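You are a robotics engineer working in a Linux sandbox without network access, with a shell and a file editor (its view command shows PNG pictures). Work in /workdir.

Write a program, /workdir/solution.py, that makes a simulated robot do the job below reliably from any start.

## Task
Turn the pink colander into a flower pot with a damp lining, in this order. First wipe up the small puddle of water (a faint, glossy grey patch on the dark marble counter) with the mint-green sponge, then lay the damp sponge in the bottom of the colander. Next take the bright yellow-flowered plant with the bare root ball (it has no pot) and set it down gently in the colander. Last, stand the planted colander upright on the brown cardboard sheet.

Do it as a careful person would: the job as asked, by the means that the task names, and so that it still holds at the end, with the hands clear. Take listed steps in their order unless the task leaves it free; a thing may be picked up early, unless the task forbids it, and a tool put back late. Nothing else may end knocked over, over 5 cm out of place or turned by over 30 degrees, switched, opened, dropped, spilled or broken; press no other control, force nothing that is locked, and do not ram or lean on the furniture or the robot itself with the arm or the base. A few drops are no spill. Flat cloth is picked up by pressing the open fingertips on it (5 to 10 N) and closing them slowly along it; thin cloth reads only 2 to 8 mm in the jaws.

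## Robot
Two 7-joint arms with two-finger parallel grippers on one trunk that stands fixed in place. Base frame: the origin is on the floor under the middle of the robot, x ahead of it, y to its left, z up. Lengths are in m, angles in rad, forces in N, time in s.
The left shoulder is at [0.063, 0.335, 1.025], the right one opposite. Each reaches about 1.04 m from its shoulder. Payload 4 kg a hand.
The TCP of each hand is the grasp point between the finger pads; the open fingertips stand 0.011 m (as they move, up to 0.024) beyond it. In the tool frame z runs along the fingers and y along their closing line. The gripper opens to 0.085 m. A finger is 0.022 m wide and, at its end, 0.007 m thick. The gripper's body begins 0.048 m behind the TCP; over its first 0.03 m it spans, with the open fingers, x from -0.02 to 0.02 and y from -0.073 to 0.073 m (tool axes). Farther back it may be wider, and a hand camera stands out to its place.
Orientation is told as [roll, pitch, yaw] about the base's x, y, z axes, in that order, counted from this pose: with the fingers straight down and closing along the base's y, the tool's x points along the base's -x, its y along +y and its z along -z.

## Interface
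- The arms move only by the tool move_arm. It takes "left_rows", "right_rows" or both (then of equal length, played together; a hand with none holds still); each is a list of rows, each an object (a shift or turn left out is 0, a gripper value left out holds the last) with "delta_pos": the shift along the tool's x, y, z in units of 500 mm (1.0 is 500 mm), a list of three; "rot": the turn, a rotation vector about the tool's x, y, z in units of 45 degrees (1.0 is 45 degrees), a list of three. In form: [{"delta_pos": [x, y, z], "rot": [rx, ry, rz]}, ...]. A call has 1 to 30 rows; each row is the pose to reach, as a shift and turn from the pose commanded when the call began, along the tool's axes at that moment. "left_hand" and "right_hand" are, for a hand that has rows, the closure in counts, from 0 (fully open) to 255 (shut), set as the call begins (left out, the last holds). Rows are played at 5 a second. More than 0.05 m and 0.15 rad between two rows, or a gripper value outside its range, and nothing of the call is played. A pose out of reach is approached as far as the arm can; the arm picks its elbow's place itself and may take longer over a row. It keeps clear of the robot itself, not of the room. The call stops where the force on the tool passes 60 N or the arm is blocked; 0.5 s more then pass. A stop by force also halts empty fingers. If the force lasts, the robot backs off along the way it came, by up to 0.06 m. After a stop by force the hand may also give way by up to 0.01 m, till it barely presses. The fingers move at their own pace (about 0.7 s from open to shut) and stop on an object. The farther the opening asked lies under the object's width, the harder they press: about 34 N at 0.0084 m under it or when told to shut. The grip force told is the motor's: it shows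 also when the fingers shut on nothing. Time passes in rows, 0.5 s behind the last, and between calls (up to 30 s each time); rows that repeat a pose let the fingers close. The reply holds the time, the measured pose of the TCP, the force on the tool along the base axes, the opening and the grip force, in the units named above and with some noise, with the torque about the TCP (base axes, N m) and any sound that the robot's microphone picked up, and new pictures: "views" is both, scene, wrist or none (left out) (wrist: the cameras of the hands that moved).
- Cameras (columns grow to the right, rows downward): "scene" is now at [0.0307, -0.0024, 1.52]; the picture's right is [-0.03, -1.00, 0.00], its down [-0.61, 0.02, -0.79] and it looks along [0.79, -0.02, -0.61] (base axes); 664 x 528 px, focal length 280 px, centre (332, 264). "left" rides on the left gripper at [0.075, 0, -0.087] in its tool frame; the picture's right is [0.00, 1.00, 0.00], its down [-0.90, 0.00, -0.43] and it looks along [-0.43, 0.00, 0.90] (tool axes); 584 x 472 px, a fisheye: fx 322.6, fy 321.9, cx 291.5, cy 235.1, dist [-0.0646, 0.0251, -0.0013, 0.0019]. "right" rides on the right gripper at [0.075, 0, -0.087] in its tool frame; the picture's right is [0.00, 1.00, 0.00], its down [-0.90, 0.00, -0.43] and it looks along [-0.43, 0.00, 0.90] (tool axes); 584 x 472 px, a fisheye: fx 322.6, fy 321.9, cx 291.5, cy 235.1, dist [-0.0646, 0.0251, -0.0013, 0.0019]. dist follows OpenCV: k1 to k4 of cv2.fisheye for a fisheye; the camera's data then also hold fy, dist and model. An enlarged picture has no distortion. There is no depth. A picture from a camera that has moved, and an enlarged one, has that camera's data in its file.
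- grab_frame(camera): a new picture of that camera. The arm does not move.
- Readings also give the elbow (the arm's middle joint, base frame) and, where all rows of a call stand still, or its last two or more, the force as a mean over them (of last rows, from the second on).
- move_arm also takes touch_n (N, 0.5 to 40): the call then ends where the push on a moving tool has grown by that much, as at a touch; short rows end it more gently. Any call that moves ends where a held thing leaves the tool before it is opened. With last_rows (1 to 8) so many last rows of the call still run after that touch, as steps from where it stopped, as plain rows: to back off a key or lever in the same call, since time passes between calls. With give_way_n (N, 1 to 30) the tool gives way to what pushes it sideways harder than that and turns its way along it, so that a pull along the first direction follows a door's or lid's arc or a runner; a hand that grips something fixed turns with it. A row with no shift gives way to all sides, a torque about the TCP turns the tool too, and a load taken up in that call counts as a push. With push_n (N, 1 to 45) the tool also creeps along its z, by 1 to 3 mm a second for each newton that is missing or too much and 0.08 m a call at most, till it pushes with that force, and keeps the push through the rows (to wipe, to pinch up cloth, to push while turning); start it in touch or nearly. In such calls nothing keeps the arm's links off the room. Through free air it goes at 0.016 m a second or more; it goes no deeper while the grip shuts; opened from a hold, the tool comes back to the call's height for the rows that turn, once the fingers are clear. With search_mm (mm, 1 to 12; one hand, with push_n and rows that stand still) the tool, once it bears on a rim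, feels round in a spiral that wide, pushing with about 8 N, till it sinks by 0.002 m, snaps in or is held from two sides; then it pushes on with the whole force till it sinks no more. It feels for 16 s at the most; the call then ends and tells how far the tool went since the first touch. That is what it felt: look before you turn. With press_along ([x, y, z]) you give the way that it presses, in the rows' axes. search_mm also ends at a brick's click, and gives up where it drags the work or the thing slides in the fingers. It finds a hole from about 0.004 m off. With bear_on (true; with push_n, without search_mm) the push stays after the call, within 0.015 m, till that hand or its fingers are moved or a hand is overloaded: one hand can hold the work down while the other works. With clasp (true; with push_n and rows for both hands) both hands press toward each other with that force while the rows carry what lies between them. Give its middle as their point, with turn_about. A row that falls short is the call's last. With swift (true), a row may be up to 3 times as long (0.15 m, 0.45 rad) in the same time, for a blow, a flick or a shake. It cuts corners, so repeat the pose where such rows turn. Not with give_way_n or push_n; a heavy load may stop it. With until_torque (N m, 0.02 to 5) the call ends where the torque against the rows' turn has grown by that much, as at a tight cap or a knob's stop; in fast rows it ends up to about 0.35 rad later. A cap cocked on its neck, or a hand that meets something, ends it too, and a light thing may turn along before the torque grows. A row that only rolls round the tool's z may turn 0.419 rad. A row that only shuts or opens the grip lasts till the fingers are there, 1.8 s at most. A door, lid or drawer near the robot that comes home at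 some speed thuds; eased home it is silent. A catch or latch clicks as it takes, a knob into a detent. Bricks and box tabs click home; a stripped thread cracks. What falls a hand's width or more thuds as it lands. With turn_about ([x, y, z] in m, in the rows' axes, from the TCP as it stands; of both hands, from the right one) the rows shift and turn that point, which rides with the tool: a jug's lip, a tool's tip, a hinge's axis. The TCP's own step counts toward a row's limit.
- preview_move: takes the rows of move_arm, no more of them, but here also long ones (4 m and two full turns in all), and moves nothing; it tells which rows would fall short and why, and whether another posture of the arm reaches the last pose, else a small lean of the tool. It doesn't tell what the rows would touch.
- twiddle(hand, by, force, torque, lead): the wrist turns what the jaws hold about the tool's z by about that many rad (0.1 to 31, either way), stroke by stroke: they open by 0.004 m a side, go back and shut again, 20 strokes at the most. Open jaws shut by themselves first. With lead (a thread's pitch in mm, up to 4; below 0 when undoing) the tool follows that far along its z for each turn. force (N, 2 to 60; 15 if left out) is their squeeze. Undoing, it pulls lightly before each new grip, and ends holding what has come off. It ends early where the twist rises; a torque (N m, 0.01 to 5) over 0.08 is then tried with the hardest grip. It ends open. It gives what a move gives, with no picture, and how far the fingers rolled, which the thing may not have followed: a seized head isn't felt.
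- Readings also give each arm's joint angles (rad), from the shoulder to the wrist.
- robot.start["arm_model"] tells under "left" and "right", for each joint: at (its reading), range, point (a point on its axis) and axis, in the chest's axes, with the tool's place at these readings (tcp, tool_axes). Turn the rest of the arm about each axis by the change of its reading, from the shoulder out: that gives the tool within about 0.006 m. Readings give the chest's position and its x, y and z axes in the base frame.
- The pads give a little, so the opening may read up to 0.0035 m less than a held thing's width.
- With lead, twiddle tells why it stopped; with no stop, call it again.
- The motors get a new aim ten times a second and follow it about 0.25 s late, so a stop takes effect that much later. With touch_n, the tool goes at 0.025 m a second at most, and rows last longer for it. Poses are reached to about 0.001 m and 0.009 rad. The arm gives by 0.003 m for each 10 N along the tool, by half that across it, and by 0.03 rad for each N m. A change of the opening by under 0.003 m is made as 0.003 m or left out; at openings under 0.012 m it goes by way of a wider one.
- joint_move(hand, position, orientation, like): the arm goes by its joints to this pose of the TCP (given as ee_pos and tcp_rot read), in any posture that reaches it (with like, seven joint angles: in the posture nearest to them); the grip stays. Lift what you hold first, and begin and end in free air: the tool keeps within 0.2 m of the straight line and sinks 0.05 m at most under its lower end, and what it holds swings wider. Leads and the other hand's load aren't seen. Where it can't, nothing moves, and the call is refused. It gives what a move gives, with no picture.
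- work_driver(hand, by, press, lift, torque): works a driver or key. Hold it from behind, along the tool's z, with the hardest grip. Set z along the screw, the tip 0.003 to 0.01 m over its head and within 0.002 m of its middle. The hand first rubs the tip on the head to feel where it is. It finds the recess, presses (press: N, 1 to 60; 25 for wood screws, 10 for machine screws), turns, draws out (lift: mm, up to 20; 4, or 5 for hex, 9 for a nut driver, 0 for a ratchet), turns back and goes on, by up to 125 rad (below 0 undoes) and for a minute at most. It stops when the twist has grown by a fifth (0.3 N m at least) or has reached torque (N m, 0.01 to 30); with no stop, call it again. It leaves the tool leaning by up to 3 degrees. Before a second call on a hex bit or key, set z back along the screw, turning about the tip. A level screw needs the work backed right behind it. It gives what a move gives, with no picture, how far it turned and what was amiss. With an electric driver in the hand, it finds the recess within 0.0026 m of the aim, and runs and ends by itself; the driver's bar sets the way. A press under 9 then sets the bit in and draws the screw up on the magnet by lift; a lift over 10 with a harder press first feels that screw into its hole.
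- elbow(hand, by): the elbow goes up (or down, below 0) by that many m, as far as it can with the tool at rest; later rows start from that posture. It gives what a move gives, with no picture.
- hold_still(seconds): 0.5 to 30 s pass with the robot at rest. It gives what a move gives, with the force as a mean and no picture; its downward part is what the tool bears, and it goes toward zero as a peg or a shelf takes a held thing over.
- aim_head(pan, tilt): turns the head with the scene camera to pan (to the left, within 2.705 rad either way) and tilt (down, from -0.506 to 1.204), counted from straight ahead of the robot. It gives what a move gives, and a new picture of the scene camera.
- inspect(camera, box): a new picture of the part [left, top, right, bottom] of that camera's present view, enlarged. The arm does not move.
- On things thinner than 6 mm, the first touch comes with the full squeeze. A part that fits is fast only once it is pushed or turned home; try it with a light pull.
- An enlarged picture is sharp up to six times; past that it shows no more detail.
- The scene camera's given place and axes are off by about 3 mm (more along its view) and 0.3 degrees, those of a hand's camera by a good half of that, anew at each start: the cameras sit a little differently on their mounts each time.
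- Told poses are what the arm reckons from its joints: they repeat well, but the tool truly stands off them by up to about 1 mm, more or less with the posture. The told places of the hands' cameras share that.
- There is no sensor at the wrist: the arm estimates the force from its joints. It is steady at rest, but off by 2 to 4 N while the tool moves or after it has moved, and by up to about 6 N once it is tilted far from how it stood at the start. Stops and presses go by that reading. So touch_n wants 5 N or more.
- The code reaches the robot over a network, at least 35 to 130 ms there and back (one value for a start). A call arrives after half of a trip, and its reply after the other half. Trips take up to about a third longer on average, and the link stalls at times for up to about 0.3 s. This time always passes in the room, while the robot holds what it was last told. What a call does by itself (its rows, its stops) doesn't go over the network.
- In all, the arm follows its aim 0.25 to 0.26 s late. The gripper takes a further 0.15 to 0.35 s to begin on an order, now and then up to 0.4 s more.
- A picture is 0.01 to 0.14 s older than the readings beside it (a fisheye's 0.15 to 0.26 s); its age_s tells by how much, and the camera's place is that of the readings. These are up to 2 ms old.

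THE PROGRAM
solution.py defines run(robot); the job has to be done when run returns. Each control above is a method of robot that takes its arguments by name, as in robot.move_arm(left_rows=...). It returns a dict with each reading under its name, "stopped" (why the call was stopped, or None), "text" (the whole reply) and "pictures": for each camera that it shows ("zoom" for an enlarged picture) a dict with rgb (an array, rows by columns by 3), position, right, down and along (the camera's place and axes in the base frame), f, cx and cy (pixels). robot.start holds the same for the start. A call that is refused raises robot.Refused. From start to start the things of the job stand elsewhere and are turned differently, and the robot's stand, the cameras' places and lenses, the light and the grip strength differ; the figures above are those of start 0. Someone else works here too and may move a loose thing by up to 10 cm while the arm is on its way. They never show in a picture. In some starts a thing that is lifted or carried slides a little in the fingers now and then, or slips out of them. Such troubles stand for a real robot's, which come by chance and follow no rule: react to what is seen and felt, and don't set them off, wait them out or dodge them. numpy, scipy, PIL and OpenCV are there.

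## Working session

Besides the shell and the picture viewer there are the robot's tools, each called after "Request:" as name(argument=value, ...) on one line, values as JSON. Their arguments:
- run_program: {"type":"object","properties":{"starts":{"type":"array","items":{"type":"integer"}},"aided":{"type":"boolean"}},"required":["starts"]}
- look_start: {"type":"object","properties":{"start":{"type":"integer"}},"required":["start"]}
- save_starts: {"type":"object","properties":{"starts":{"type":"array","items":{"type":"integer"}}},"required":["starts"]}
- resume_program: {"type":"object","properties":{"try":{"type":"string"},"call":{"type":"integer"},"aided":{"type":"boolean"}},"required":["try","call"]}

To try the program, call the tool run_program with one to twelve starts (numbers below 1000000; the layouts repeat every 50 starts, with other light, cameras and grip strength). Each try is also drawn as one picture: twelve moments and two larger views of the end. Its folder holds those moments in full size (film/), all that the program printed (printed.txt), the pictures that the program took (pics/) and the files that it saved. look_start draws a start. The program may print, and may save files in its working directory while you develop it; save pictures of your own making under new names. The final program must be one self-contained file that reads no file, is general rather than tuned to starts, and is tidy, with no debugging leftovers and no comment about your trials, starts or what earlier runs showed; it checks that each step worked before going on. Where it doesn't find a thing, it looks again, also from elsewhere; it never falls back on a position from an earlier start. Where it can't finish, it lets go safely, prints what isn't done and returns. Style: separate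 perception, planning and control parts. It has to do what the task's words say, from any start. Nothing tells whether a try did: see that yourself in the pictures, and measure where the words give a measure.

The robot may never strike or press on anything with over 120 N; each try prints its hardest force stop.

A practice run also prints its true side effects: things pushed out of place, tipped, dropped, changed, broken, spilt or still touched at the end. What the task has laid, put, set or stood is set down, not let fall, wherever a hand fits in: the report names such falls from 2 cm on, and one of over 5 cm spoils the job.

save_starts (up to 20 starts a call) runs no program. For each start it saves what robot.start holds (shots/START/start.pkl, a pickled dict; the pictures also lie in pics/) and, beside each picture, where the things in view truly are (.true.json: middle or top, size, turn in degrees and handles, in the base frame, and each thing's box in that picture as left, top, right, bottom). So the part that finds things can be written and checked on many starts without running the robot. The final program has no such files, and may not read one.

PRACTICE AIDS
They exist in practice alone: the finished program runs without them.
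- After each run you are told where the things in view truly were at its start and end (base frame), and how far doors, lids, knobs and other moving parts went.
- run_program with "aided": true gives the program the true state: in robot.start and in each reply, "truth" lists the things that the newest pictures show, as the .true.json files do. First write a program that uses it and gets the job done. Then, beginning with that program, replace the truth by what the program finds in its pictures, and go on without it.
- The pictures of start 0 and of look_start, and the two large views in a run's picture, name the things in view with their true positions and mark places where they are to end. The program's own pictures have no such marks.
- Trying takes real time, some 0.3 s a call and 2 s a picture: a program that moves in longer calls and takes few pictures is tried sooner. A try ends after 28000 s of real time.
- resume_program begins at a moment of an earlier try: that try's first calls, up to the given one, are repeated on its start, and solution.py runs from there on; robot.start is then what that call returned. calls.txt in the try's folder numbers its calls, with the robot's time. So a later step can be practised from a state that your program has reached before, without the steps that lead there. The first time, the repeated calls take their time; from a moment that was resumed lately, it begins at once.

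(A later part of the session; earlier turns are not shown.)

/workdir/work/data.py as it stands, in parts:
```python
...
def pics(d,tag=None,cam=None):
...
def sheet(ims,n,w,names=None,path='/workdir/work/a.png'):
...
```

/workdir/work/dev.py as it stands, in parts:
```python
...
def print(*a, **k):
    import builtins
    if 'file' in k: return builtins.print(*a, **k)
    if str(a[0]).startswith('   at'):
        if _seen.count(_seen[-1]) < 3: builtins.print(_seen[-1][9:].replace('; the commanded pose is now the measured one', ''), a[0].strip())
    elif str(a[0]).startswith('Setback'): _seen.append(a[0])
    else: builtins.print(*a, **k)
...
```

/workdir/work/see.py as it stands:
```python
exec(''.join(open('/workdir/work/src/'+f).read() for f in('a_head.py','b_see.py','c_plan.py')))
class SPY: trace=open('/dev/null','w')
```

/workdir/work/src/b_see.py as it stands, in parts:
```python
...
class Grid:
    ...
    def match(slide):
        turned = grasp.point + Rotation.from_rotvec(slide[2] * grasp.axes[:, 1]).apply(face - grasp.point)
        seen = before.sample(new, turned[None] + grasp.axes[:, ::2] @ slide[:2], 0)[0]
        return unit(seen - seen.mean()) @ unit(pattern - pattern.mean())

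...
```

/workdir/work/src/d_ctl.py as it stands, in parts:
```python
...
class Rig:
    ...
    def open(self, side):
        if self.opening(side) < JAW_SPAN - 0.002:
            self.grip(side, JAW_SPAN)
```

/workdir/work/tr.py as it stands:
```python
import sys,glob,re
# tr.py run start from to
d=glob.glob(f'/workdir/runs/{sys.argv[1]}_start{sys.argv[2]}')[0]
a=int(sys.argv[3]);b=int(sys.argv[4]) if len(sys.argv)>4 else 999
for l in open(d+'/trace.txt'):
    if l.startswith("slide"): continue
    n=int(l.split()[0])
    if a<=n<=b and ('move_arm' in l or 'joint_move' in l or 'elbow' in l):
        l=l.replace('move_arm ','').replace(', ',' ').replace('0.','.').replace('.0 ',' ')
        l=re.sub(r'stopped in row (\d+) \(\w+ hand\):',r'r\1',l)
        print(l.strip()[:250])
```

```bash
cd /workdir/work; python tr.py 046 26 60 215 | grep -v 'survey\|inspect_plant' | cut -c1-215; grep slide ../runs/046_start26/trace.txt | grep -v wet | tr '\n' ';' | cut -c1-3000
```

```text
61 109.4 pot.take_plant joint_move r [.5469 -.3635 1.2295] F [2.1 3.9 1.0] w .0853 g  q [-.1 -.2  1.8 -.2 .6 .1] | co[.455 -.087 .976] 26 t0 ye[.43 .361 1.023] 41 t0
62 113 pot.take_plant joint_move r [.358 .0066 1.2223] F [3.1 5.9 .5] w .0853 g  q [.9 -.3 - 2.4 -.3 -.4 .1] | co[.455 -.087 .976] 26 t0 ye[.43 .361 1.023] 41 t0
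63 115.8 pot.take_plant joint_move r [.378 .2533 1.0235] F [2.2 2.6 2.3] w .0853 g .1 q [1.1 .5 - 2.1 -.3 -.7 .2] | co[.455 -.087 .976] 26 t0 ye[.43 .361 1.023] 41 t0
65 117.8 pot.take_plant r [.4022 .2991 .9637] F [.6 4.4 2.7] w .0853 g .1 q [1.1 .7 - 1.9 -.3 -.7 .2] | co[.455 -.087 .976] 26 t0 ye[.43 .361 1.023] 41 t0
67 118.7 pot.take_plant r [.4029 .2975 .9635] F [1 1.8 .9] w .0853 g .1 q [1.1 .7 - 1.9 -.3 -.7 .1] | co[.455 -.087 .976] 26 t0 ye[.43 .361 1.023] 41 t0
68 122.7 pot.take_plant r [.4378 .3481 .9522] F [1.5 2.6 .4] w .0853 g .3 q [1.1 .8 - 1.7 -.3 -.6 .2] | co[.455 -.087 .976] 26 t0 ye[.431 .36 1.023] 44 t0
69 124.4 pot.take_plant r [.4368 .3479 .9526] F [1.7 2.4 .6] w .0809 g 22 q [1.1 .8 - 1.7 -.3 -.6 .2] | co[.455 -.087 .976] 26 t0 ye[.429 .362 1.023] 44 t0
71 126.3 pot.take_plant r [.4372 .3483 .9677] F [-.2 2.9 .1] w .0809 g .5 q [1.1 .8  1.7 -.3 -.6 .2] | co[.455 -.087 .976] 26 t0 ye[.429 .363 1.037] 44 t0
72 129.2 pot.take_plant r [.4367 .348 1.115] F [1.6 2.5 .4] w .084 g 21.4 q [1.2 .5 .2 1.6 -.4 -.2 .3] | co[.455 -.087 .976] 26 t0 ye[.443 .385 1.166] 44 t29
74 132.7 retreat.put_down r [.4371 .3481 .9773] F [1.2 3.6 -2.5] w .0833 g 21.5 q [1.1 .8 - 1.7 -.3 -.6 .2] | co[.455 -.087 .976] 26 t0 ye[.445 .387 1.03] 45 t29
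75 134.8 retreat.put_down r [.4389 .3489 .9688] F [2.7 4.4 .1] w .0833 g 21.7 q [1.1 .8  1.7 -.3 -.6 .2] | co[.455 -.087 .976] 26 t0 ye[.448 .389 1.022] 44 t31 STOP r8 the force on the tool changed by as much as was
76 136.2 retreat.put_down r [.4378 .3488 .9692] F [1 3.6 .1] w .0853 g .1 q [1.1 .8  1.7 -.3 -.6 .2] | co[.455 -.087 .976] 26 t0 ye[.455 .397 1.018] 45 t37
77 142.8 retreat.put_down r [.3741 .2569 1.0213] F [.7 4.2 -.1] w .0853 g .1 q [1.2 .5 - 2.1 -.3 -.7 .2] | co[.455 -.087 .976] 26 t0 ye[.455 .397 1.018] 45 t37
78 143.5 retreat.put_down r [.3728 .2548 1.0244] F [1 3.2 .9] w .0853 g  q [1.1 .5 - 2.1 -.3 -.7 .2] | co[.455 -.087 .976] 26 t0 ye[.455 .397 1.018] 45 t37
92 175.9 raise_plant.take_plant joint_move r [.6257 -.3568 1.2009] F [1.1 .7 2.3] w .0853 g  q [- .2  1.2  1.2 -.0] | co[.455 -.087 .976] 26 t0 ye[.455 .397 1.018] 45 t37
93 179.4 raise_plant.take_plant joint_move r [.4086 .2875 1.0905] F [-.3 4.4 1.5] w .0853 g .1 q [1.1 .5 - 1.2  .7 -.0] | co[.455 -.087 .976] 26 t0 ye[.455 .397 1.018] 45 t37
95 181.7 raise_plant.take_plant r [.4155 .3124 1.0046] F [.4 3.3 1.1] w .0853 g  q [1.1 .6  1.3 .1 .5 -.1] | co[.455 -.087 .976] 26 t0 ye[.455 .397 1.018] 45 t37
97 182.7 raise_plant.take_plant r [.4153 .3124 1.007] F [-.5 3.6 1.0] w .0853 g .1 q [1.1 .6 .1 1.3 .1 .5 -.2] | co[.455 -.087 .976] 26 t0 ye[.455 .397 1.018] 45 t37
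98 186.7 raise_plant.take_plant r [.4412 .351 .9638] F [.6 2.5 1.9] w .0853 g  q [1.1 .8 .1 1.2 .1 .5 -.2] | co[.455 -.087 .976] 26 t0 ye[.455 .397 1.018] 45 t37
99 188.6 raise_plant.take_plant r [.4413 .3509 .9648] F [1.4 2.5 1.2] w .0809 g 21.3 q [1.1 .8 .1 1.2 .1 .6 -.2] | co[.455 -.087 .976] 26 t0 ye[.455 .397 1.018] 45 t36
101 19.5 raise_plant.take_plant r [.4408 .3515 .9792] F [1.4 2.3 -1.6] w .0809 g 21.8 q [1.1 .8  1.1 .1 .6 -.2] | co[.455 -.087 .976] 26 t0 ye[.455 .398 1.033] 45 t37
102 193.2 raise_plant.take_plant r [.4419 .3503 1.115] F [1.5 2.8 -2.2] w .0809 g 21.1 q [1.1 .7  .8 .1 1 -.1] | co[.455 -.087 .976] 26 t0 ye[.456 .397 1.168] 45 t37
103 195.6 raise_plant joint_move r [.4385 .3686 1.2125] F [1.6 2.5 -1.8] w .0809 g 21.7 q [1.2 .5 .3 1.1 -.3 .4 .1] | co[.455 -.087 .976] 26 t0 ye[.443 .391 1.281] 51 t15
104 197.9 raise_plant joint_move r [.5375 .2988 1.1147] F [1.9 3.7 -1.9] w .0809 g 21.5 q [1.4 .6 .6 1.5 -.7 -.1 .4] | co[.455 -.087 .976] 26 t0 ye[.536 .317 1.185] 31 t4
105 201.4 raise_plant.put_down r [.538 .2973 .9776] F [.7 4.1 -.1] w .0809 g 21.3 q [1.2 .8 .2 1.6 -.5 -.5 .2] | co[.455 -.087 .976] 26 t0 ye[.537 .315 1.048] 31 t4
106 203.6 raise_plant.put_down r [.5372 .2978 .9541] F [.3 3.8 3.8] w .0809 g 21 q [1.2 .8 .2 1.6 -.5 -.5 .2] | co[.455 -.087 .976] 26 t0 ye[.535 .315 1.024] 31 t3
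107 205.6 raise_plant.put_down r [.5368 .2975 .9536] F [.8 3.1 1.0] w .0853 g .1 q [1.2 .8 .2 1.6 -.5 -.5 .2] | co[.455 -.087 .976] 26 t0 ye[.53 .312 1.023] 32 t0
108 211.7 raise_plant.put_down r [.4511 .2262 1.022] F [3.8 2.9 2.3] w .0853 g  q [1.3 .6 .3 2 -.6 -.6 .2] | co[.455 -.087 .976] 26 t0 ye[.531 .313 1.023] 31 t0
122 24.5 pot.take_plant joint_move r [.6057 -.3445 1.229] F [1.8 3.1 2.5] w .0853 g .1 q [-.3 - -.2 1.7 -.3 .6 .2] | co[.455 -.087 .976] 26 t0 ye[.531 .313 1.023] 31 t0
123 244.2 pot.take_plant joint_move r [.452 .0493 1.1959] F [.8 3.3 1.9] w .0853 g  q [.3 - -.6 2.2 -.6 -.5 .3] | co[.455 -.087 .976] 26 t0 ye[.531 .313 1.023] 31 t0
124 247.1 pot.take_plant joint_move r [.4453 .2215 1.0242] F [1.6 3.8 .7] w .0853 g  q [1.2 .5  2 -.7 -.7 .4] | co[.455 -.087 .976] 26 t0 ye[.531 .313 1.023] 31 t0
126 249.3 pot.take_plant r [.4894 .26 .9631] F [2 3.6 .9] w .0853 g .1 q [1.1 .7 - 1.8 -.6 -.7 .3] | co[.455 -.087 .976] 26 t0 ye[.531 .313 1.023] 31 t0
128 25.3 pot.take_plant r [.4897 .2597 .9628] F [2 4.6 2.8] w .0853 g .1 q [1.1 .7 - 1.8 -.6 -.7 .3] | co[.455 -.087 .976] 26 t0 ye[.531 .313 1.023] 31 t0
129 254.3 pot.take_plant r [.5357 .2995 .9536] F [1.8 4.5 1.3] w .0853 g .1 q [1.1 .8  1.6 -.6 -.6 .4] | co[.455 -.087 .976] 26 t0 ye[.531 .313 1.023] 32 t0
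130 256.1 pot.take_plant r [.5367 .2994 .9542] F [1.8 2.7 1.9] w .0816 g 22.3 q [1.1 .8  1.6 -.6 -.6 .4] | co[.455 -.087 .976] 26 t0 ye[.531 .314 1.023] 32 t0
132 257.9 pot.take_plant r [.5365 .3002 .9685] F [.1 4 -2.4] w .0816 g 21.9 q [1.1 .8  1.6 -.6 -.6 .4] | co[.455 -.087 .976] 26 t0 ye[.53 .314 1.037] 32 t0
133 26.9 pot.take_plant r [.5354 .2989 1.1155] F [2.5 2.1 -2.2] w .0816 g 21.7 q [1.3 .6 .4 1.5 -1 -.2 .7] | co[.455 -.087 .976] 26 t0 ye[.529 .313 1.184] 33 t1
135 265.8 pot r [.4608 -.0762 1.1172] F [.8 4.2 -1.5] w .0802 g 2.1 q [-1 1 -1.9 2.2 1.4 .3 -.4] | co[.455 -.087 .976] 26 t0 ye[.451 -.063 1.188] 57 t2
137 271.2 retreat.put_down r [.5383 .2989 1.1156] F [1.1 4 -2.1] w .0802 g 2.1 q [1.3 .6 .4 1.5 -1 -.2 .8] | co[.455 -.087 .976] 26 t0 ye[.533 .315 1.188] 32 t1
138 274.6 retreat.put_down r [.5363 .2994 .9782] F [.1 2.4 -1.3] w .0802 g 2.2 q [1.1 .8  1.6 -.6 -.6 .4] | co[.455 -.087 .976] 26 t0 ye[.532 .315 1.05] 32 t2
139 276.7 retreat.put_down r [.5361 .2988 .9511] F [1.2 3.6 -1.1] w .0802 g 2.1 q [1.1 .8  1.6 -.6 -.6 .4] | co[.455 -.087 .976] 26 t0 ye[.532 .315 1.023] 32 t2
140 278.5 retreat.put_down r [.5361 .2988 .951] F [1.3 2.8 1.6] w .0853 g  q [1.1 .8  1.6 -.6 -.6 .4] | co[.455 -.087 .976] 26 t0 ye[.53 .313 1.023] 31 t0
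141 284.4 retreat.put_down r [.4496 .2262 1.0241] F [1 4.7 2.3] w .0853 g  q [1.2 .6  2 -.7 -.7 .4] | co[.455 -.087 .976] 26 t0 ye[.53 .313 1.023] 31 t0
155 315.5 pot.take_plant joint_move r [.6053 -.3443 1.2297] F [.3 2.8 1.7] w .0853 g  q [-.2 - - 1.7 -.3 .6 .2] | co[.455 -.087 .976] 26 t0 ye[.53 .313 1.023] 31 t0
156 319.1 pot.take_plant joint_move r [.4571 .0511 1.1988] F [1.4 2.8 .4] w .0853 g .1 q [.4  -.5 2.2 -.6 -.5 .4] | co[.455 -.087 .976] 26 t0 ye[.53 .313 1.023] 31 t0
157 321.9 pot.take_plant joint_move r [.4538 .2243 1.0238] F [.6 3.6 2.8] w .0853 g  q [1.1 .6 - 2 -.7 -.7 .4] | co[.455 -.087 .976] 26 t0 ye[.53 .313 1.023] 31 t0
159 323.9 pot.take_plant r [.4901 .2609 .9633] F [1.6 3.4 2.0] w .0853 g .1 q [1.1 .7 - 1.8 -.6 -.7 .3] | co[.455 -.087 .976] 26 t0 ye[.53 .313 1.023] 31 t0
161 324.9 pot.take_plant r [.49 .2612 .9632] F [2.1 4.3 1.1] w .0853 g  q [1.1 .7 - 1.8 -.6 -.7 .3] | co[.455 -.087 .976] 26 t0 ye[.53 .313 1.023] 31 t0
162 328.8 pot.take_plant r [.5376 .2996 .9525] F [.7 4.6 -.5] w .0853 g .1 q [1.1 .8  1.6 -.6 -.6 .4] | co[.455 -.087 .976] 26 t0 ye[.531 .313 1.023] 33 t1
163 33.6 pot.take_plant r [.5376 .2996 .953] F [.9 4.1 .5] w .0813 g 22 q [1.1 .8  1.6 -.6 -.6 .4] | co[.455 -.087 .976] 26 t0 ye[.531 .314 1.023] 32 t0
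165 332.4 pot.take_plant r [.5375 .2996 .9682] F [2.3 2.8 .0] w .0813 g 21.5 q [1.1 .8  1.6 -.6 -.6 .4] | co[.455 -.087 .976] 26 t0 ye[.531 .314 1.038] 32 t0
166 335.5 pot.take_plant r [.5368 .3007 1.1159] F [2.7 2.4 -1.3] w .0833 g 22 q [1.3 .6 .4 1.5 -1.1 -.2 .8] | co[.455 -.087 .976] 26 t0 ye[.551 .333 1.17] 3 t33
168 339 retreat.put_down r [.5377 .2996 .9768] F [1.6 4 -.7] w .0833 g 21.4 q [1.1 .8  1.6 -.6 -.6 .4] | co[.455 -.087 .976] 26 t0 ye[.552 .332 1.031] 3 t33
169 341.4 retreat.put_down r [.5391 .301 .9657] F [-.3 1.2 .1] w .0833 g 21.3 q [1.1 .8  1.6 -.6 -.6 .4] | co[.455 -.087 .976] 26 t0 ye[.556 .335 1.018] 3 t36 STOP r8 the force on the tool changed by as much as was 
170 342.8 retreat.put_down r [.5369 .3003 .9659] F [.9 3.2 .7] w .0853 g .1 q [1.1 .8  1.6 -.6 -.6 .4] | co[.455 -.087 .976] 26 t0 ye[.611 .378 .956] -24 t81
171 349.3 retreat.put_down r [.4525 .2292 1.0228] F [1.4 3.1 1.5] w .0853 g  q [1.2 .6  2 -.7 -.7 .4] | co[.455 -.087 .976] 26 t0 ye[.613 .375 .956] -14 t81
172 35.1 retreat.put_down r [.4502 .2273 1.0235] F [1.5 3 -.1] w .0853 g .1 q [1.2 .6  2 -.7 -.7 .4] | co[.455 -.087 .976] 26 t0 ye[.613 .375 .956] -14 t81
186 383.3 raise_plant.take_plant joint_move l [.3813 .4439 1.4687] F [.2 4 1.0] w .0853 g .1 q [-.1 -.2  .8 .2 1.7 .7] | co[.455 -.087 .976] 26 t0 ye[.613 .375 .956] -14 t81
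187 386.3 raise_plant.take_plant joint_move l [.6172 .4193 1.098] F [-.1 1.7 1.0] w .0853 g .2 q [- .6 - .8 .3 1.7 .8] | co[.455 -.087 .976] 26 t0 ye[.613 .375 .956] -14 t81
189 389 retreat l [.6186 .3989 1.1767] F [-.3 3.1 .5] w .0853 g .1 q [.1 .8 .3 .3 .1 2.1 .9] | co[.455 -.087 .976] 26 t0 ye[.613 .375 .956] -14 t81
202 417.6 raise_plant.take_plant joint_move l [.3818 .4442 1.4688] F [.9 1.9 .9] w .0853 g .1 q [-.1 -.2  .8 .2 1.7 .7] | co[.455 -.087 .976] 26 t0 ye[.613 .375 .956] -14 t81
203 42.4 raise_plant.take_plant joint_move l [.617 .4196 1.0981] F [-1.1 2.2 .5] w .0853 g .1 q [- .7 - .8 .3 1.7 .7] | co[.455 -.087 .976] 26 t0 ye[.613 .375 .956] -14 t81
205 423.1 retreat l [.6194 .3997 1.1752] F [.5 1.9 -.2] w .0853 g  q [.1 .8 .2 .3 .1 2.1 .9] | co[.455 -.087 .976] 26 t0 ye[.613 .375 .956] -14 t81
slide plant 0.16 0.4 [ 0.445  0.348 -0.027  0.007];slide ball 0.51 [-0.006  0.004  0.     0.   ];slide ball 0.78 [ 0.    -0.002  0.     0.   ];slide [ -5.8  -0.8 -29.8] 0.76 985;slide plant 0.16 0.38 [0.445 0.349 0.285 0.484];slide ball 0.61 [-0.005  0.001 -0.002 -0.053];slide ball 0.76 [-0.    -0.     0.001 -0.014];slide plant 0.16 0.45 [0.534 0.295 0.118 0.02 ];slide ball 0.68 [0.004 0.006 0.    0.   ];slide ball 0.81 [-0.  0.  0.  0.];slide [-0.   0.1  0.2] 0.98 940;slide [ 4.9 -0.9 -0.9] 0.97 940;slide plant 0.16 0.61 [ 0.543  0.299 -0.022 -0.008];slide ball 0.64 [-0.004  0.004  0.     0.   ];slide ball 0.8 [ 0. -0.  0.  0.];slide [ 36.2 -44.  -16.5] 0.17 959;slide plant 0.1 0.24 [ 0.608  0.455  1.035 -0.962];slide ball 0.16 [ 0.019 -0.007  0.001  0.059];slide plant 0.1 0.25 [ 0.609  0.455  1.036 -0.96 ];slide ball 0.18 [ 0.025 -0.012  0.007  0.043];slide plant 0.1 0.23 [ 0.608  0.455  1.03  -0.983];slide ball 0.18 [-0.024 -0.008 -0.015  0.113];slide plant 0.1 0.23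 [ 0.609  0.454  1.003 -0.952];slide ball 0.16 [ 0.016 -0.002 -0.002  0.045];slide plant 0.1 0.23 [ 0.61   0.455  0.995 -1.001];slide ball 0.18 [-0.025 -0.005 -0.02   0.02 ];slide plant 0.1 0.26 [ 0.607  0.454  1.032 -0.941];slide ball 0.16 [ 0.004 -0.019  0.009  0.042];slide plant 0.1 0.43 [0.558 0.321 1.254 0.7  ];slide ball 0.78 [-0.001  0.002 -0.001  0.049];slide ball 0.72 [ 0.001  0.001  0.001 -0.002];slide plant 0.16 0.45 [0.699 0.254 0.034 0.021];slide ball 0.51 [-0.     0.004  0.     0.   ];slide ball 0.72 [0. 0. 0. 0.];slide [0.  0.1 0.2] 0.99 1081;slide [0.  0.1 0.1] 0.97 1081;slide [ 2.5  0.2 -1.2] 0.79 1081;slide plant 0.16 0.47 [0.703 0.257 0.014 0.027];slide ball 0.51 [-0.002  0.004  0.     0.   ];slide ball 0.69 [-0.  0.  0.  0.];slide [0.1 0.3 0.5] 0.99 1052;slide plant 0.1 0.29 [ 1.031  0.189 -1.01   0.956];slide plant 0.1 0.29 [ 1.028  0.189 -0.86   1.058];slide plant 0.1 0.29 [ 1.03   0.189 -0.866  1.105];
```

View /workdir/runs/046_start26/film.png

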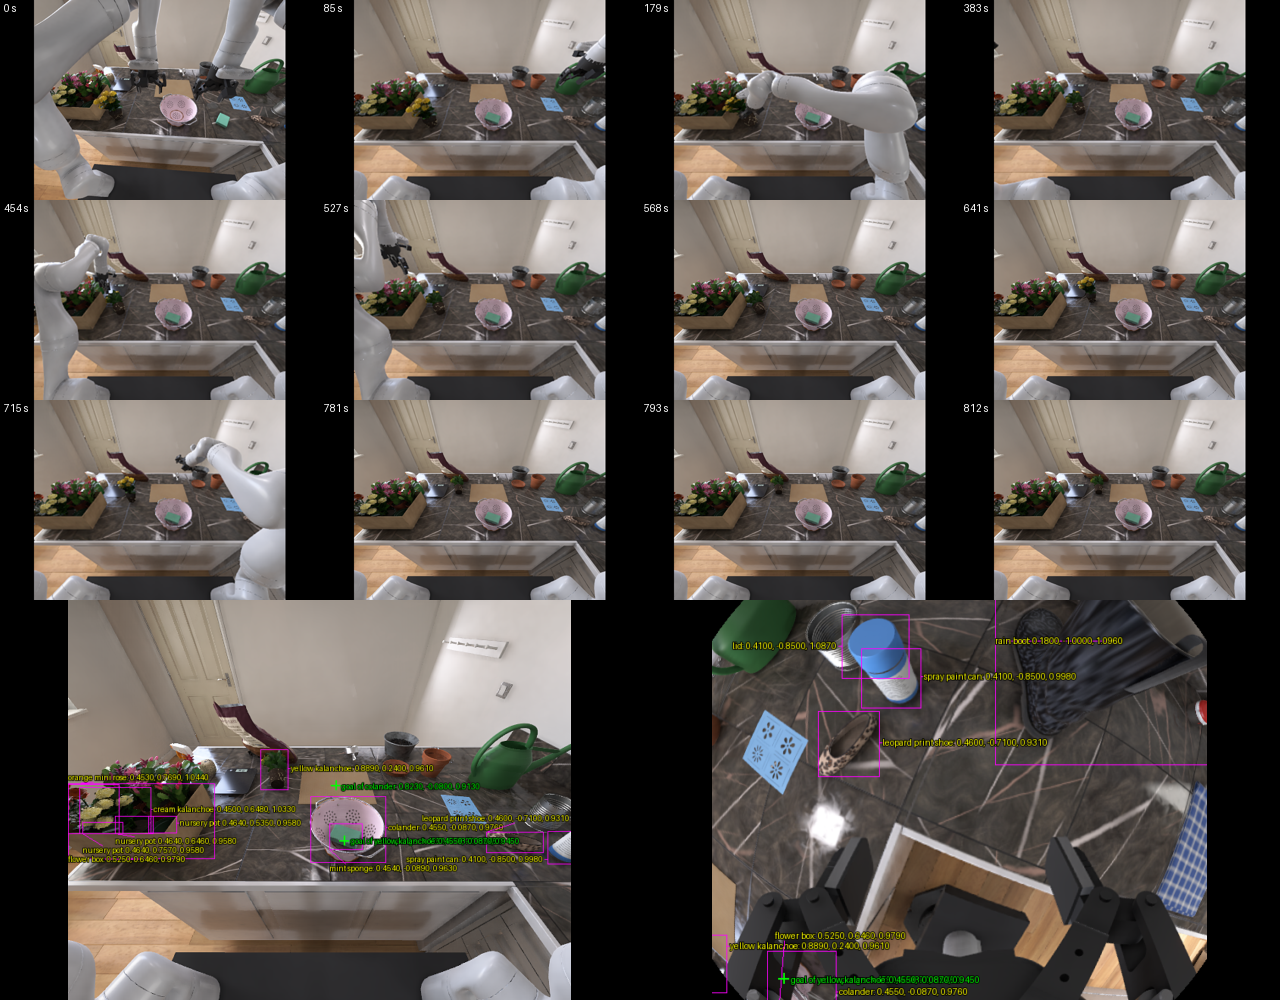

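```bash
cd /workdir/work; sed -i "s/.replace('0.','.').replace('.0 ',' ')//; s/^        l=re.sub(r'stopped/        l=re.sub(r'(?<![0-9])0\\\\.','.',l)\n&/" tr.py; cat > t10.py <<'EOF'
import re,glob,sys,numpy as np
for d in sorted(sum([glob.glob(f'/workdir/runs/{r}_*') for r in sys.argv[1:]],[])):
    L=open(d+'/trace.txt').read().split('\n'); prev=None; out=[]; lifts=0
    for i,l in enumerate(L):
        m=re.match(r"(\d+) ([\d.]+) (\S+) (\w+) ([lr]) (\[.*?\]) F (\[.*?\]) w ([\d.]+) g ([\d.]+).*ye(\[.*?\]) (\S+) t(\S+)",l)
        if not m: continue
        n,t,tag,k,h,p,F,w,g,y,yaw,tilt=m.groups(); p=np.array(eval(p)); y=np.array(eval(y)); w=float(w); g=float(g)
        held=tag.startswith(('pot','raise')) and (g>8 or (prev is not None and w<0.0848)) and 'put_down' not in tag
        if held:
            cur=(int(n),float(t),tag,p,w,g,np.linalg.norm((y-p)[:2]),(y-p)[2],np.linalg.norm(y-p),tilt)
            if prev is None: lifts+=1; first=cur
            elif abs(cur[4]-prev[4])>0.0005 or abs(cur[8]-prev[8])>0.0025 or g<8:
                out.append(f"   lift{lifts} n{n} {tag[-14:]} dt {prev[1]-first[1]:.1f}-{cur[1]-first[1]:.1f} z {prev[3][2]:.3f}->{p[2]:.3f} w {prev[4]}->{w} g {g} r {prev[6]:.3f}->{cur[6]:.3f} dz {prev[7]:.3f}->{cur[7]:.3f} tilt {prev[9]}->{tilt}")
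            prev=cur if w>0.073 else None
        else: prev=None
    if out: print(d[14:],'lifts',lifts); print(*out,sep='\n')
EOF
python t10.py 040 045 046
```

```text
040_start12 lifts 1
   lift1 n73 pot dt 5.0-7.9 z 1.116->1.115 w 0.0813->0.0704 g 0.0 r 0.016->0.249 dz 0.069->-0.147 tilt 1->81
040_start3 lifts 4
   lift1 n70 pot.take_plant dt 2.1-5.1 z 0.968->1.116 w 0.0816->0.0809 g 32.9 r 0.016->0.017 dz 0.069->0.071 tilt 0->1
   lift2 n99 pot.take_plant dt 0.0-1.9 z 0.953->0.968 w 0.0809->0.0823 g 34.4 r 0.016->0.033 dz 0.070->0.057 tilt 0->22
   lift3 n131 pot.take_plant dt 2.0-5.0 z 0.968->1.115 w 0.0809->0.0792 g 28.9 r 0.016->0.017 dz 0.070->0.074 tilt 0->1
   lift4 n164 pot dt 4.9-8.4 z 1.116->1.116 w 0.0804->0.0703 g 0.1 r 0.019->0.314 dz 0.070->-0.154 tilt 1->73
045_start14 lifts 2
   lift1 n72 pot dt 5.0-11.5 z 1.115->1.114 w 0.0803->0.0781 g 25.3 r 0.013->0.013 dz 0.070->0.077 tilt 0->0
046_start17 lifts 3
   lift1 n74 pot dt 9.2-13.1 z 1.115->1.036 w 0.0812->0.0799 g 30.2 r 0.013->0.015 dz 0.069->0.073 tilt 1->12
   lift2 n107 pot.take_plant dt 2.0-5.0 z 0.967->1.116 w 0.0808->0.0824 g 35.0 r 0.012->0.022 dz 0.070->0.063 tilt 0->24
046_start20 lifts 3
   lift1 n71 pot dt 4.9-7.2 z 1.116->1.116 w 0.0816->0.0703 g 0.1 r 0.016->0.257 dz 0.068->-0.152 tilt 0->83
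046_start25 lifts 5
   lift1 n71 pot.take_plant dt 1.8-5.5 z 0.968->1.115 w 0.0815->0.0805 g 20.1 r 0.016->0.017 dz 0.069->0.071 tilt 0->1
   lift2 n100 pot.take_plant dt 0.0-1.8 z 0.953->0.968 w 0.0808->0.0823 g 1.4 r 0.016->0.025 dz 0.070->0.061 tilt 0->14
   lift2 n101 pot.take_plant dt 1.8-4.8 z 0.968->1.116 w 0.0823->0.0808 g 22.1 r 0.025->0.038 dz 0.061->0.062 tilt 14->25
   lift3 n132 raise_plant dt 8.8-12.7 z 1.044->1.115 w 0.0819->0.0812 g 21.5 r 0.043->0.014 dz 0.053->0.069 tilt 41->4
   lift4 n158 pot.take_plant dt 1.8-4.8 z 0.971->1.115 w 0.0812->0.0829 g 21.7 r 0.019->0.038 dz 0.069->0.054 tilt 0->22
046_start26 lifts 7
   lift1 n71 pot.take_plant dt 0.0-1.9 z 0.953->0.968 w 0.0809->0.0809 g 0.5 r 0.016->0.017 dz 0.070->0.069 tilt 0->0
   lift1 n72 pot.take_plant dt 1.9-4.8 z 0.968->1.115 w 0.0809->0.084 g 21.4 r 0.017->0.038 dz 0.069->0.051 tilt 0->29
   lift3 n135 pot dt 4.8-9.7 z 1.115->1.117 w 0.0816->0.0802 g 20.1 r 0.015->0.016 dz 0.069->0.071 tilt 1->2
   lift4 n166 pot.take_plant dt 1.8-4.9 z 0.968->1.116 w 0.0813->0.0833 g 22.0 r 0.016->0.035 dz 0.070->0.054 tilt 0->33
   lift7 n362 pot dt 4.8-7.2 z 1.115->1.115 w 0.0819->0.0704 g 0.0 r 0.016->0.308 dz 0.068->-0.153 tilt 0->78
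```

```bash
cd /workdir/work; cat x8.py; ls ../runs | grep 044; for s in $(ls ../runs | grep 044 | sed 's/.*start//'); do python tr.py 044 $s 1 200 | grep -A4 -m1 'pot.take_plant r.*1.11' | sed 's/q \[[^]]*\]//' | cut -c1-170; echo; done; grep -h ' stand.carry_colander move_arm\| wipe move_arm\| line joint' ../runs/04[056]_*/trace.txt | awk '{for(i=1;i<=NF;i++) if($i=="g") print $3, int($(i+1)/5)*5}' | sort | uniq -c
```

```text
ATTEMPTS = 8
_pot = Job.pot
_rng = None
_left = [3]
def pot(self):
    global _rng
    if _rng is None: _rng = np.random.default_rng(int(abs(self.bench[0]) * 1e5) + SEED)
    if not _left[0]: return _pot(self)
    _left[0] -= 1
    rig, side = self.rig, 'right'
    approach = plan_standing_grasp(self.plant, colander_posts(self.colander))
    heading = plan_release_heading(side, self.colander, self.lining_yaw)
    release = release_pose(self.colander, heading)
    self.take_plant(side, approach)
    over = Pose(at_height(release.point, CARRY_HEIGHT), hand_axes(heading, PICK_LEAN))
    kind = 'cab'[_left[0]]
    if kind == 'a':
        p = rig.pose(side).toward(over, _rng.uniform(0.1, .6))
    if kind == 'b':
        p = rig.pose(side).toward(over, _rng.uniform(0.85, 1))
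    if kind in 'ab':
        rig.move(side, p)
        d = np.array([_rng.uniform(0, .015), _rng.uniform(-.012, .012), -_rng.uniform(0, .012)])
        rig.call('move_arm', right_rows=[{'delta_pos': (d * max(k - 1, 0) / .5).tolist()} for k in range(1, 8)], right_hand=0)
        rig.play(side, [rig.pose(side).backed(.03)], .03)
    else:
        rig.move(side, over, release_pose(self.colander, heading).shifted(.004 * UP + .012 * level(heading)), step=.012, spin=.05)
        rig.move(side, Pose(rig.pose(side).point, hand_axes(heading, np.radians(49))))
        rig.grip(side, JAW_SPAN)
        rig.move(side, Pose(rig.pose(side).point - .025 * level(heading), hand_axes(heading, np.radians(45))), step=.006)
    self.load = None
    rig.call('hold_still', seconds=1.5)
    rig.look(side); rig.look_round()
    t = SPY.truth['yellow kalanchoe']
    raise Setback(f"DROP {kind} {t['centre']} t{t['tilt']}")
Job.pot = pot
SEED = 0
044_start0
044_start1
044_start2
044_start4
044_start5
044_start6
66 131.6 pot.take_plant r [.7076 .3639 1.1141] F [2.9 -1.7 -1.5] w .0808 g 32.8  | co[.539 -.148 .976] -82.0 t0 ye[.722 .357 1.184] -126.0 t0
67 137.6 pot r [.5593 -.0971 1.115] F [4.1 -.2 -.6] w .0808 g 32.9  | co[.539 -.148 .976] -82.0 t0 ye[.574 -.101 1.185] -117.0 t0
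68 140.1 pot r [.5686 -.0841 1.1761] F [2.5 -1.3 -2.7] w .0856 g .4  | co[.539 -.148 .976] -82.0 t0 ye[.585 -.087 1.231] -118.0 t5
69 140.9 pot r [.5506 -.1057 1.186] F [3.8 -.9 -1.9] w .0856 g .4  | co[.539 -.148 .976] -82.0 t0 ye[.567 -.109 1.241] -118.0 t5
73 146.4 survey.clear_hands joint_move r [.6162 -.2989 1.1319] F [2.4 1.0 -3.9] w .0856 g .0  |

70 133.0 pot.take_plant r [.4912 .389 1.1148] F [.3 -3.4 -2.6] w .0809 g 34.7  | co[.555 -.087 .976] -172.0 t0 ye[.508 .406 1.185] -51.0 t1
71 138.6 pot r [.5582 -.0556 1.1141] F [-.1 -.3 -2.1] w .0809 g 35.2  | co[.555 -.087 .976] -172.0 t0 ye[.574 -.038 1.185] -48.0 t1
72 140.7 pot r [.5527 -.1059 1.1613] F [.2 -1.0 -1.8] w .0855 g .3  | co[.555 -.087 .976] -172.0 t0 ye[.569 -.088 1.216] -47.0 t3
73 141.7 pot r [.5378 -.129 1.1719] F [1.0 -1.7 -.5] w .0855 g .2  | co[.555 -.087 .976] -172.0 t0 ye[.554 -.111 1.227] -47.0 t3
77 147.8 survey.clear_hands joint_move r [.5575 -.1256 1.1608] F [-1.7 -.6 -1.2] w .0855 g .3  |

69 130.3 pot.take_plant r [.5127 .3482 1.1151] F [-1.0 .2 -4.4] w .0812 g 21.1  | co[.442 -.058 .976] -89.0 t0 ye[.507 .363 1.185] 27.0 t0
70 135.1 pot r [.4539 -.019 1.1141] F [-1.6 .7 -2.8] w .0812 g 20.8  | co[.442 -.058 .976] -89.0 t0 ye[.443 -.007 1.184] 50.0 t0
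71 137.2 pot r [.3932 -.0293 1.1777] F [-2.5 -.7 -3.0] w .0856 g .0  | co[.442 -.058 .976] -89.0 t0 ye[.389 -.005 1.231] 50.0 t17
72 138.2 pot r [.381 -.055 1.1874] F [-2.5 .2 -1.8] w .0856 g .5  | co[.442 -.058 .976] -89.0 t0 ye[.377 -.028 1.239] 50.0 t20
76 143.9 survey.clear_hands joint_move r [.5431 -.2449 1.0669] F [-.1 1.0 -4.2] w .0856 g .0  |

71 137.0 pot.take_plant r [.4732 .3348 1.1154] F [-.9 -.6 -3.4] w .0816 g 40.9  | co[.507 .029 .976] -81.0 t0 ye[.482 .35 1.185] -26.0 t0
72 140.8 pot r [.5103 .0646 1.115] F [-1.7 -2.9 -.7] w .0816 g 41.5  | co[.507 .029 .976] -81.0 t0 ye[.518 .081 1.185] -21.0 t0
73 143.7 pot r [.4919 .019 1.18] F [-2.1 -.4 -1.9] w .0856 g .5  | co[.507 .029 .976] -81.0 t0 ye[.5 .036 1.236] -21.0 t1
74 144.7 pot r [.4763 -.0045 1.19] F [-1.7 -.1 -1.8] w .0856 g .3  | co[.507 .029 .976] -81.0 t0 ye[.484 .012 1.246] -21.0 t2
78 150.2 survey.clear_hands joint_move r [.6399 -.2969 1.1793] F [-.5 -1.8 -3.5] w .0856 g .1  |

69 135.3 pot.take_plant r [.5997 .3455 1.1158] F [2.3 1.7 -5.6] w .0804 g 31.5  | co[.557 -.184 .976] -3.0 t0 ye[.597 .339 1.187] 148.0 t2
70 141.1 pot r [.5688 -.1161 1.1141] F [1.8 3.6 -5.2] w .0804 g 31.5  | co[.557 -.184 .976] -3.0 t0 ye[.567 -.123 1.185] 151.0 t3
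71 143.4 pot r [.5474 -.1348 1.1578] F [2.3 2.7 -4.9] w .0855 g .4  | co[.557 -.184 .976] -3.0 t0 ye[.55 -.135 1.214] 150.0 t14
72 144.2 pot r [.5278 -.156 1.1687] F [1.5 1.7 -5.3] w .0855 g .0  | co[.557 -.184 .976] -3.0 t0 ye[.531 -.156 1.225] 150.0 t14
76 150.4 survey.clear_hands joint_move r [.5667 -.1728 1.1303] F [1.4 .8 -3.2] w .0855 g .6  |

69 136.4 pot.take_plant r [.4963 .3197 1.1147] F [-1.2 .8 -6.8] w .0806 g 28.8  | co[.534 -.009 .976] 72.0 t0 ye[.492 .315 1.187] 143.0 t2
70 140.4 pot r [.5379 .0229 1.116] F [-1.4 .8 -6.3] w .0806 g 28.8  | co[.534 -.009 .976] 72.0 t0 ye[.536 .017 1.188] 149.0 t3
71 142.9 pot r [.4874 .0185 1.2057] F [-1.2 -1.3 -7.0] w .0855 g .1  | co[.534 -.009 .976] 72.0 t0 ye[.494 .021 1.263] 150.0 t18
72 143.9 pot r [.4696 -.0031 1.2167] F [.2 .5 -6.5] w .0855 g .1  | co[.534 -.009 .976] 72.0 t0 ye[.476 .0 1.274] 150.0 t18
76 149.7 survey.clear_hands joint_move r [.6227 -.2724 1.1765] F [.7 .6 -7.7] w .0855 g .3  |

     42 line 0
     81 stand.carry_colander 0
      5 stand.carry_colander 15
     18 stand.carry_colander 20
     14 stand.carry_colander 25
     32 stand.carry_colander 30
      9 stand.carry_colander 35
      8 stand.carry_colander 40
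    111 wipe 0
      5 wipe 5Exception ignored on flushing sys.stdout:
BrokenPipeError: [Errno 32] Broken pipe
Traceback (most recent call last):
  File "/workdir/work/tr.py", line 12, in <module>
    print(l.strip()[:250])
    ~~~~~^^^^^^^^^^^^^^^^^
BrokenPipeError: [Errno 32] Broken pipe
Traceback (most recent call last):
  File "/workdir/work/tr.py", line 12, in <module>
    print(l.strip()[:250])
    ~~~~~^^^^^^^^^^^^^^^^^
BrokenPipeError: [Errno 32] Broken pipe
Traceback (most recent call last):
  File "/workdir/work/tr.py", line 12, in <module>
    print(l.strip()[:250])
    ~~~~~^^^^^^^^^^^^^^^^^
BrokenPipeError: [Errno 32] Broken pipe
Exception ignored on flushing sys.stdout:
BrokenPipeError: [Errno 32] Broken pipe
Traceback (most recent call last):
  File "/workdir/work/tr.py", line 12, in <module>
    print(l.strip()[:250])
    ~~~~~^^^^^^^^^^^^^^^^^
BrokenPipeError: [Errno 32] Broken pipe
```

```bash
cd /workdir/work; cat > t11.py <<'EOF'
import sys
from data import *
from see import *
def pairs(runs):
    for d in sorted(sum([glob.glob(f'/workdir/runs/{r}') for r in runs],[])):
        first=None
        for p in pics(d):
            if p['cam'] in('left','right') and p['tag'].endswith('take_plant'): first=p
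            elif p['tag'].endswith('pot.check'): yield first,p
if __name__=='__main__':
    ims=[];names=[]
    for a,b in pairs(['040_start3','046_start17','046_start25','046_start26']):
        t=b['truth']['yellow kalanchoe']['tilt']
        if t>13 and b['state']['right_ee_pos'][2]>1.1:
            ims+=[np.clip(a['rgb']*1.5,0,255),np.clip(b['rgb']*1.5,0,255)];names+=[a['run'],f't{t}']
    sheet(ims,4,400,names)
EOF
python t11.py
```

```text
Traceback (most recent call last):
  File "/workdir/work/t11.py", line 14, in <module>
    if t>13 and b['state']['right_ee_pos'][2]>1.1:
                ~~~~~~~~~~^^^^^^^^^^^^^^^^
KeyError: 'right_ee_pos'
```

View /workdir/work/a.png

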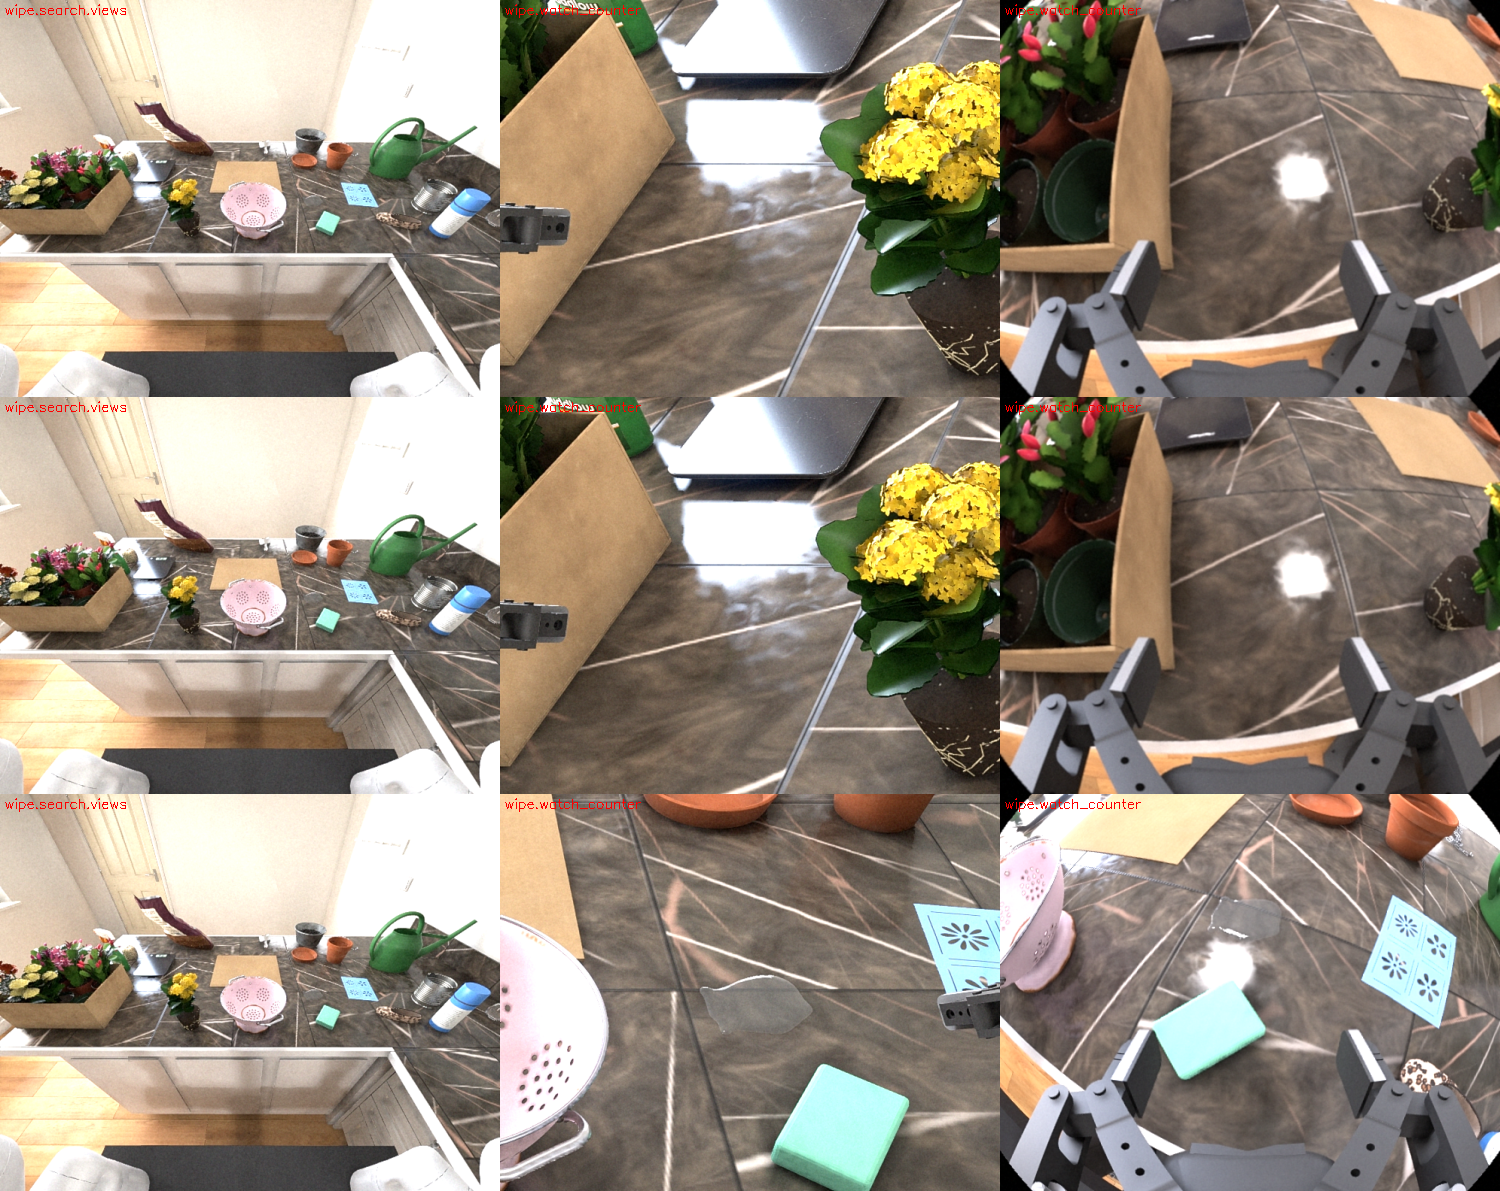

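```bash
cd /workdir/work; sed -i "s/b\['state'\]\['right_ee_pos'\]\[2\]>1.1/b['position'][2]>1.18/" t11.py; python t11.py && echo ok
```

```text
ok
```

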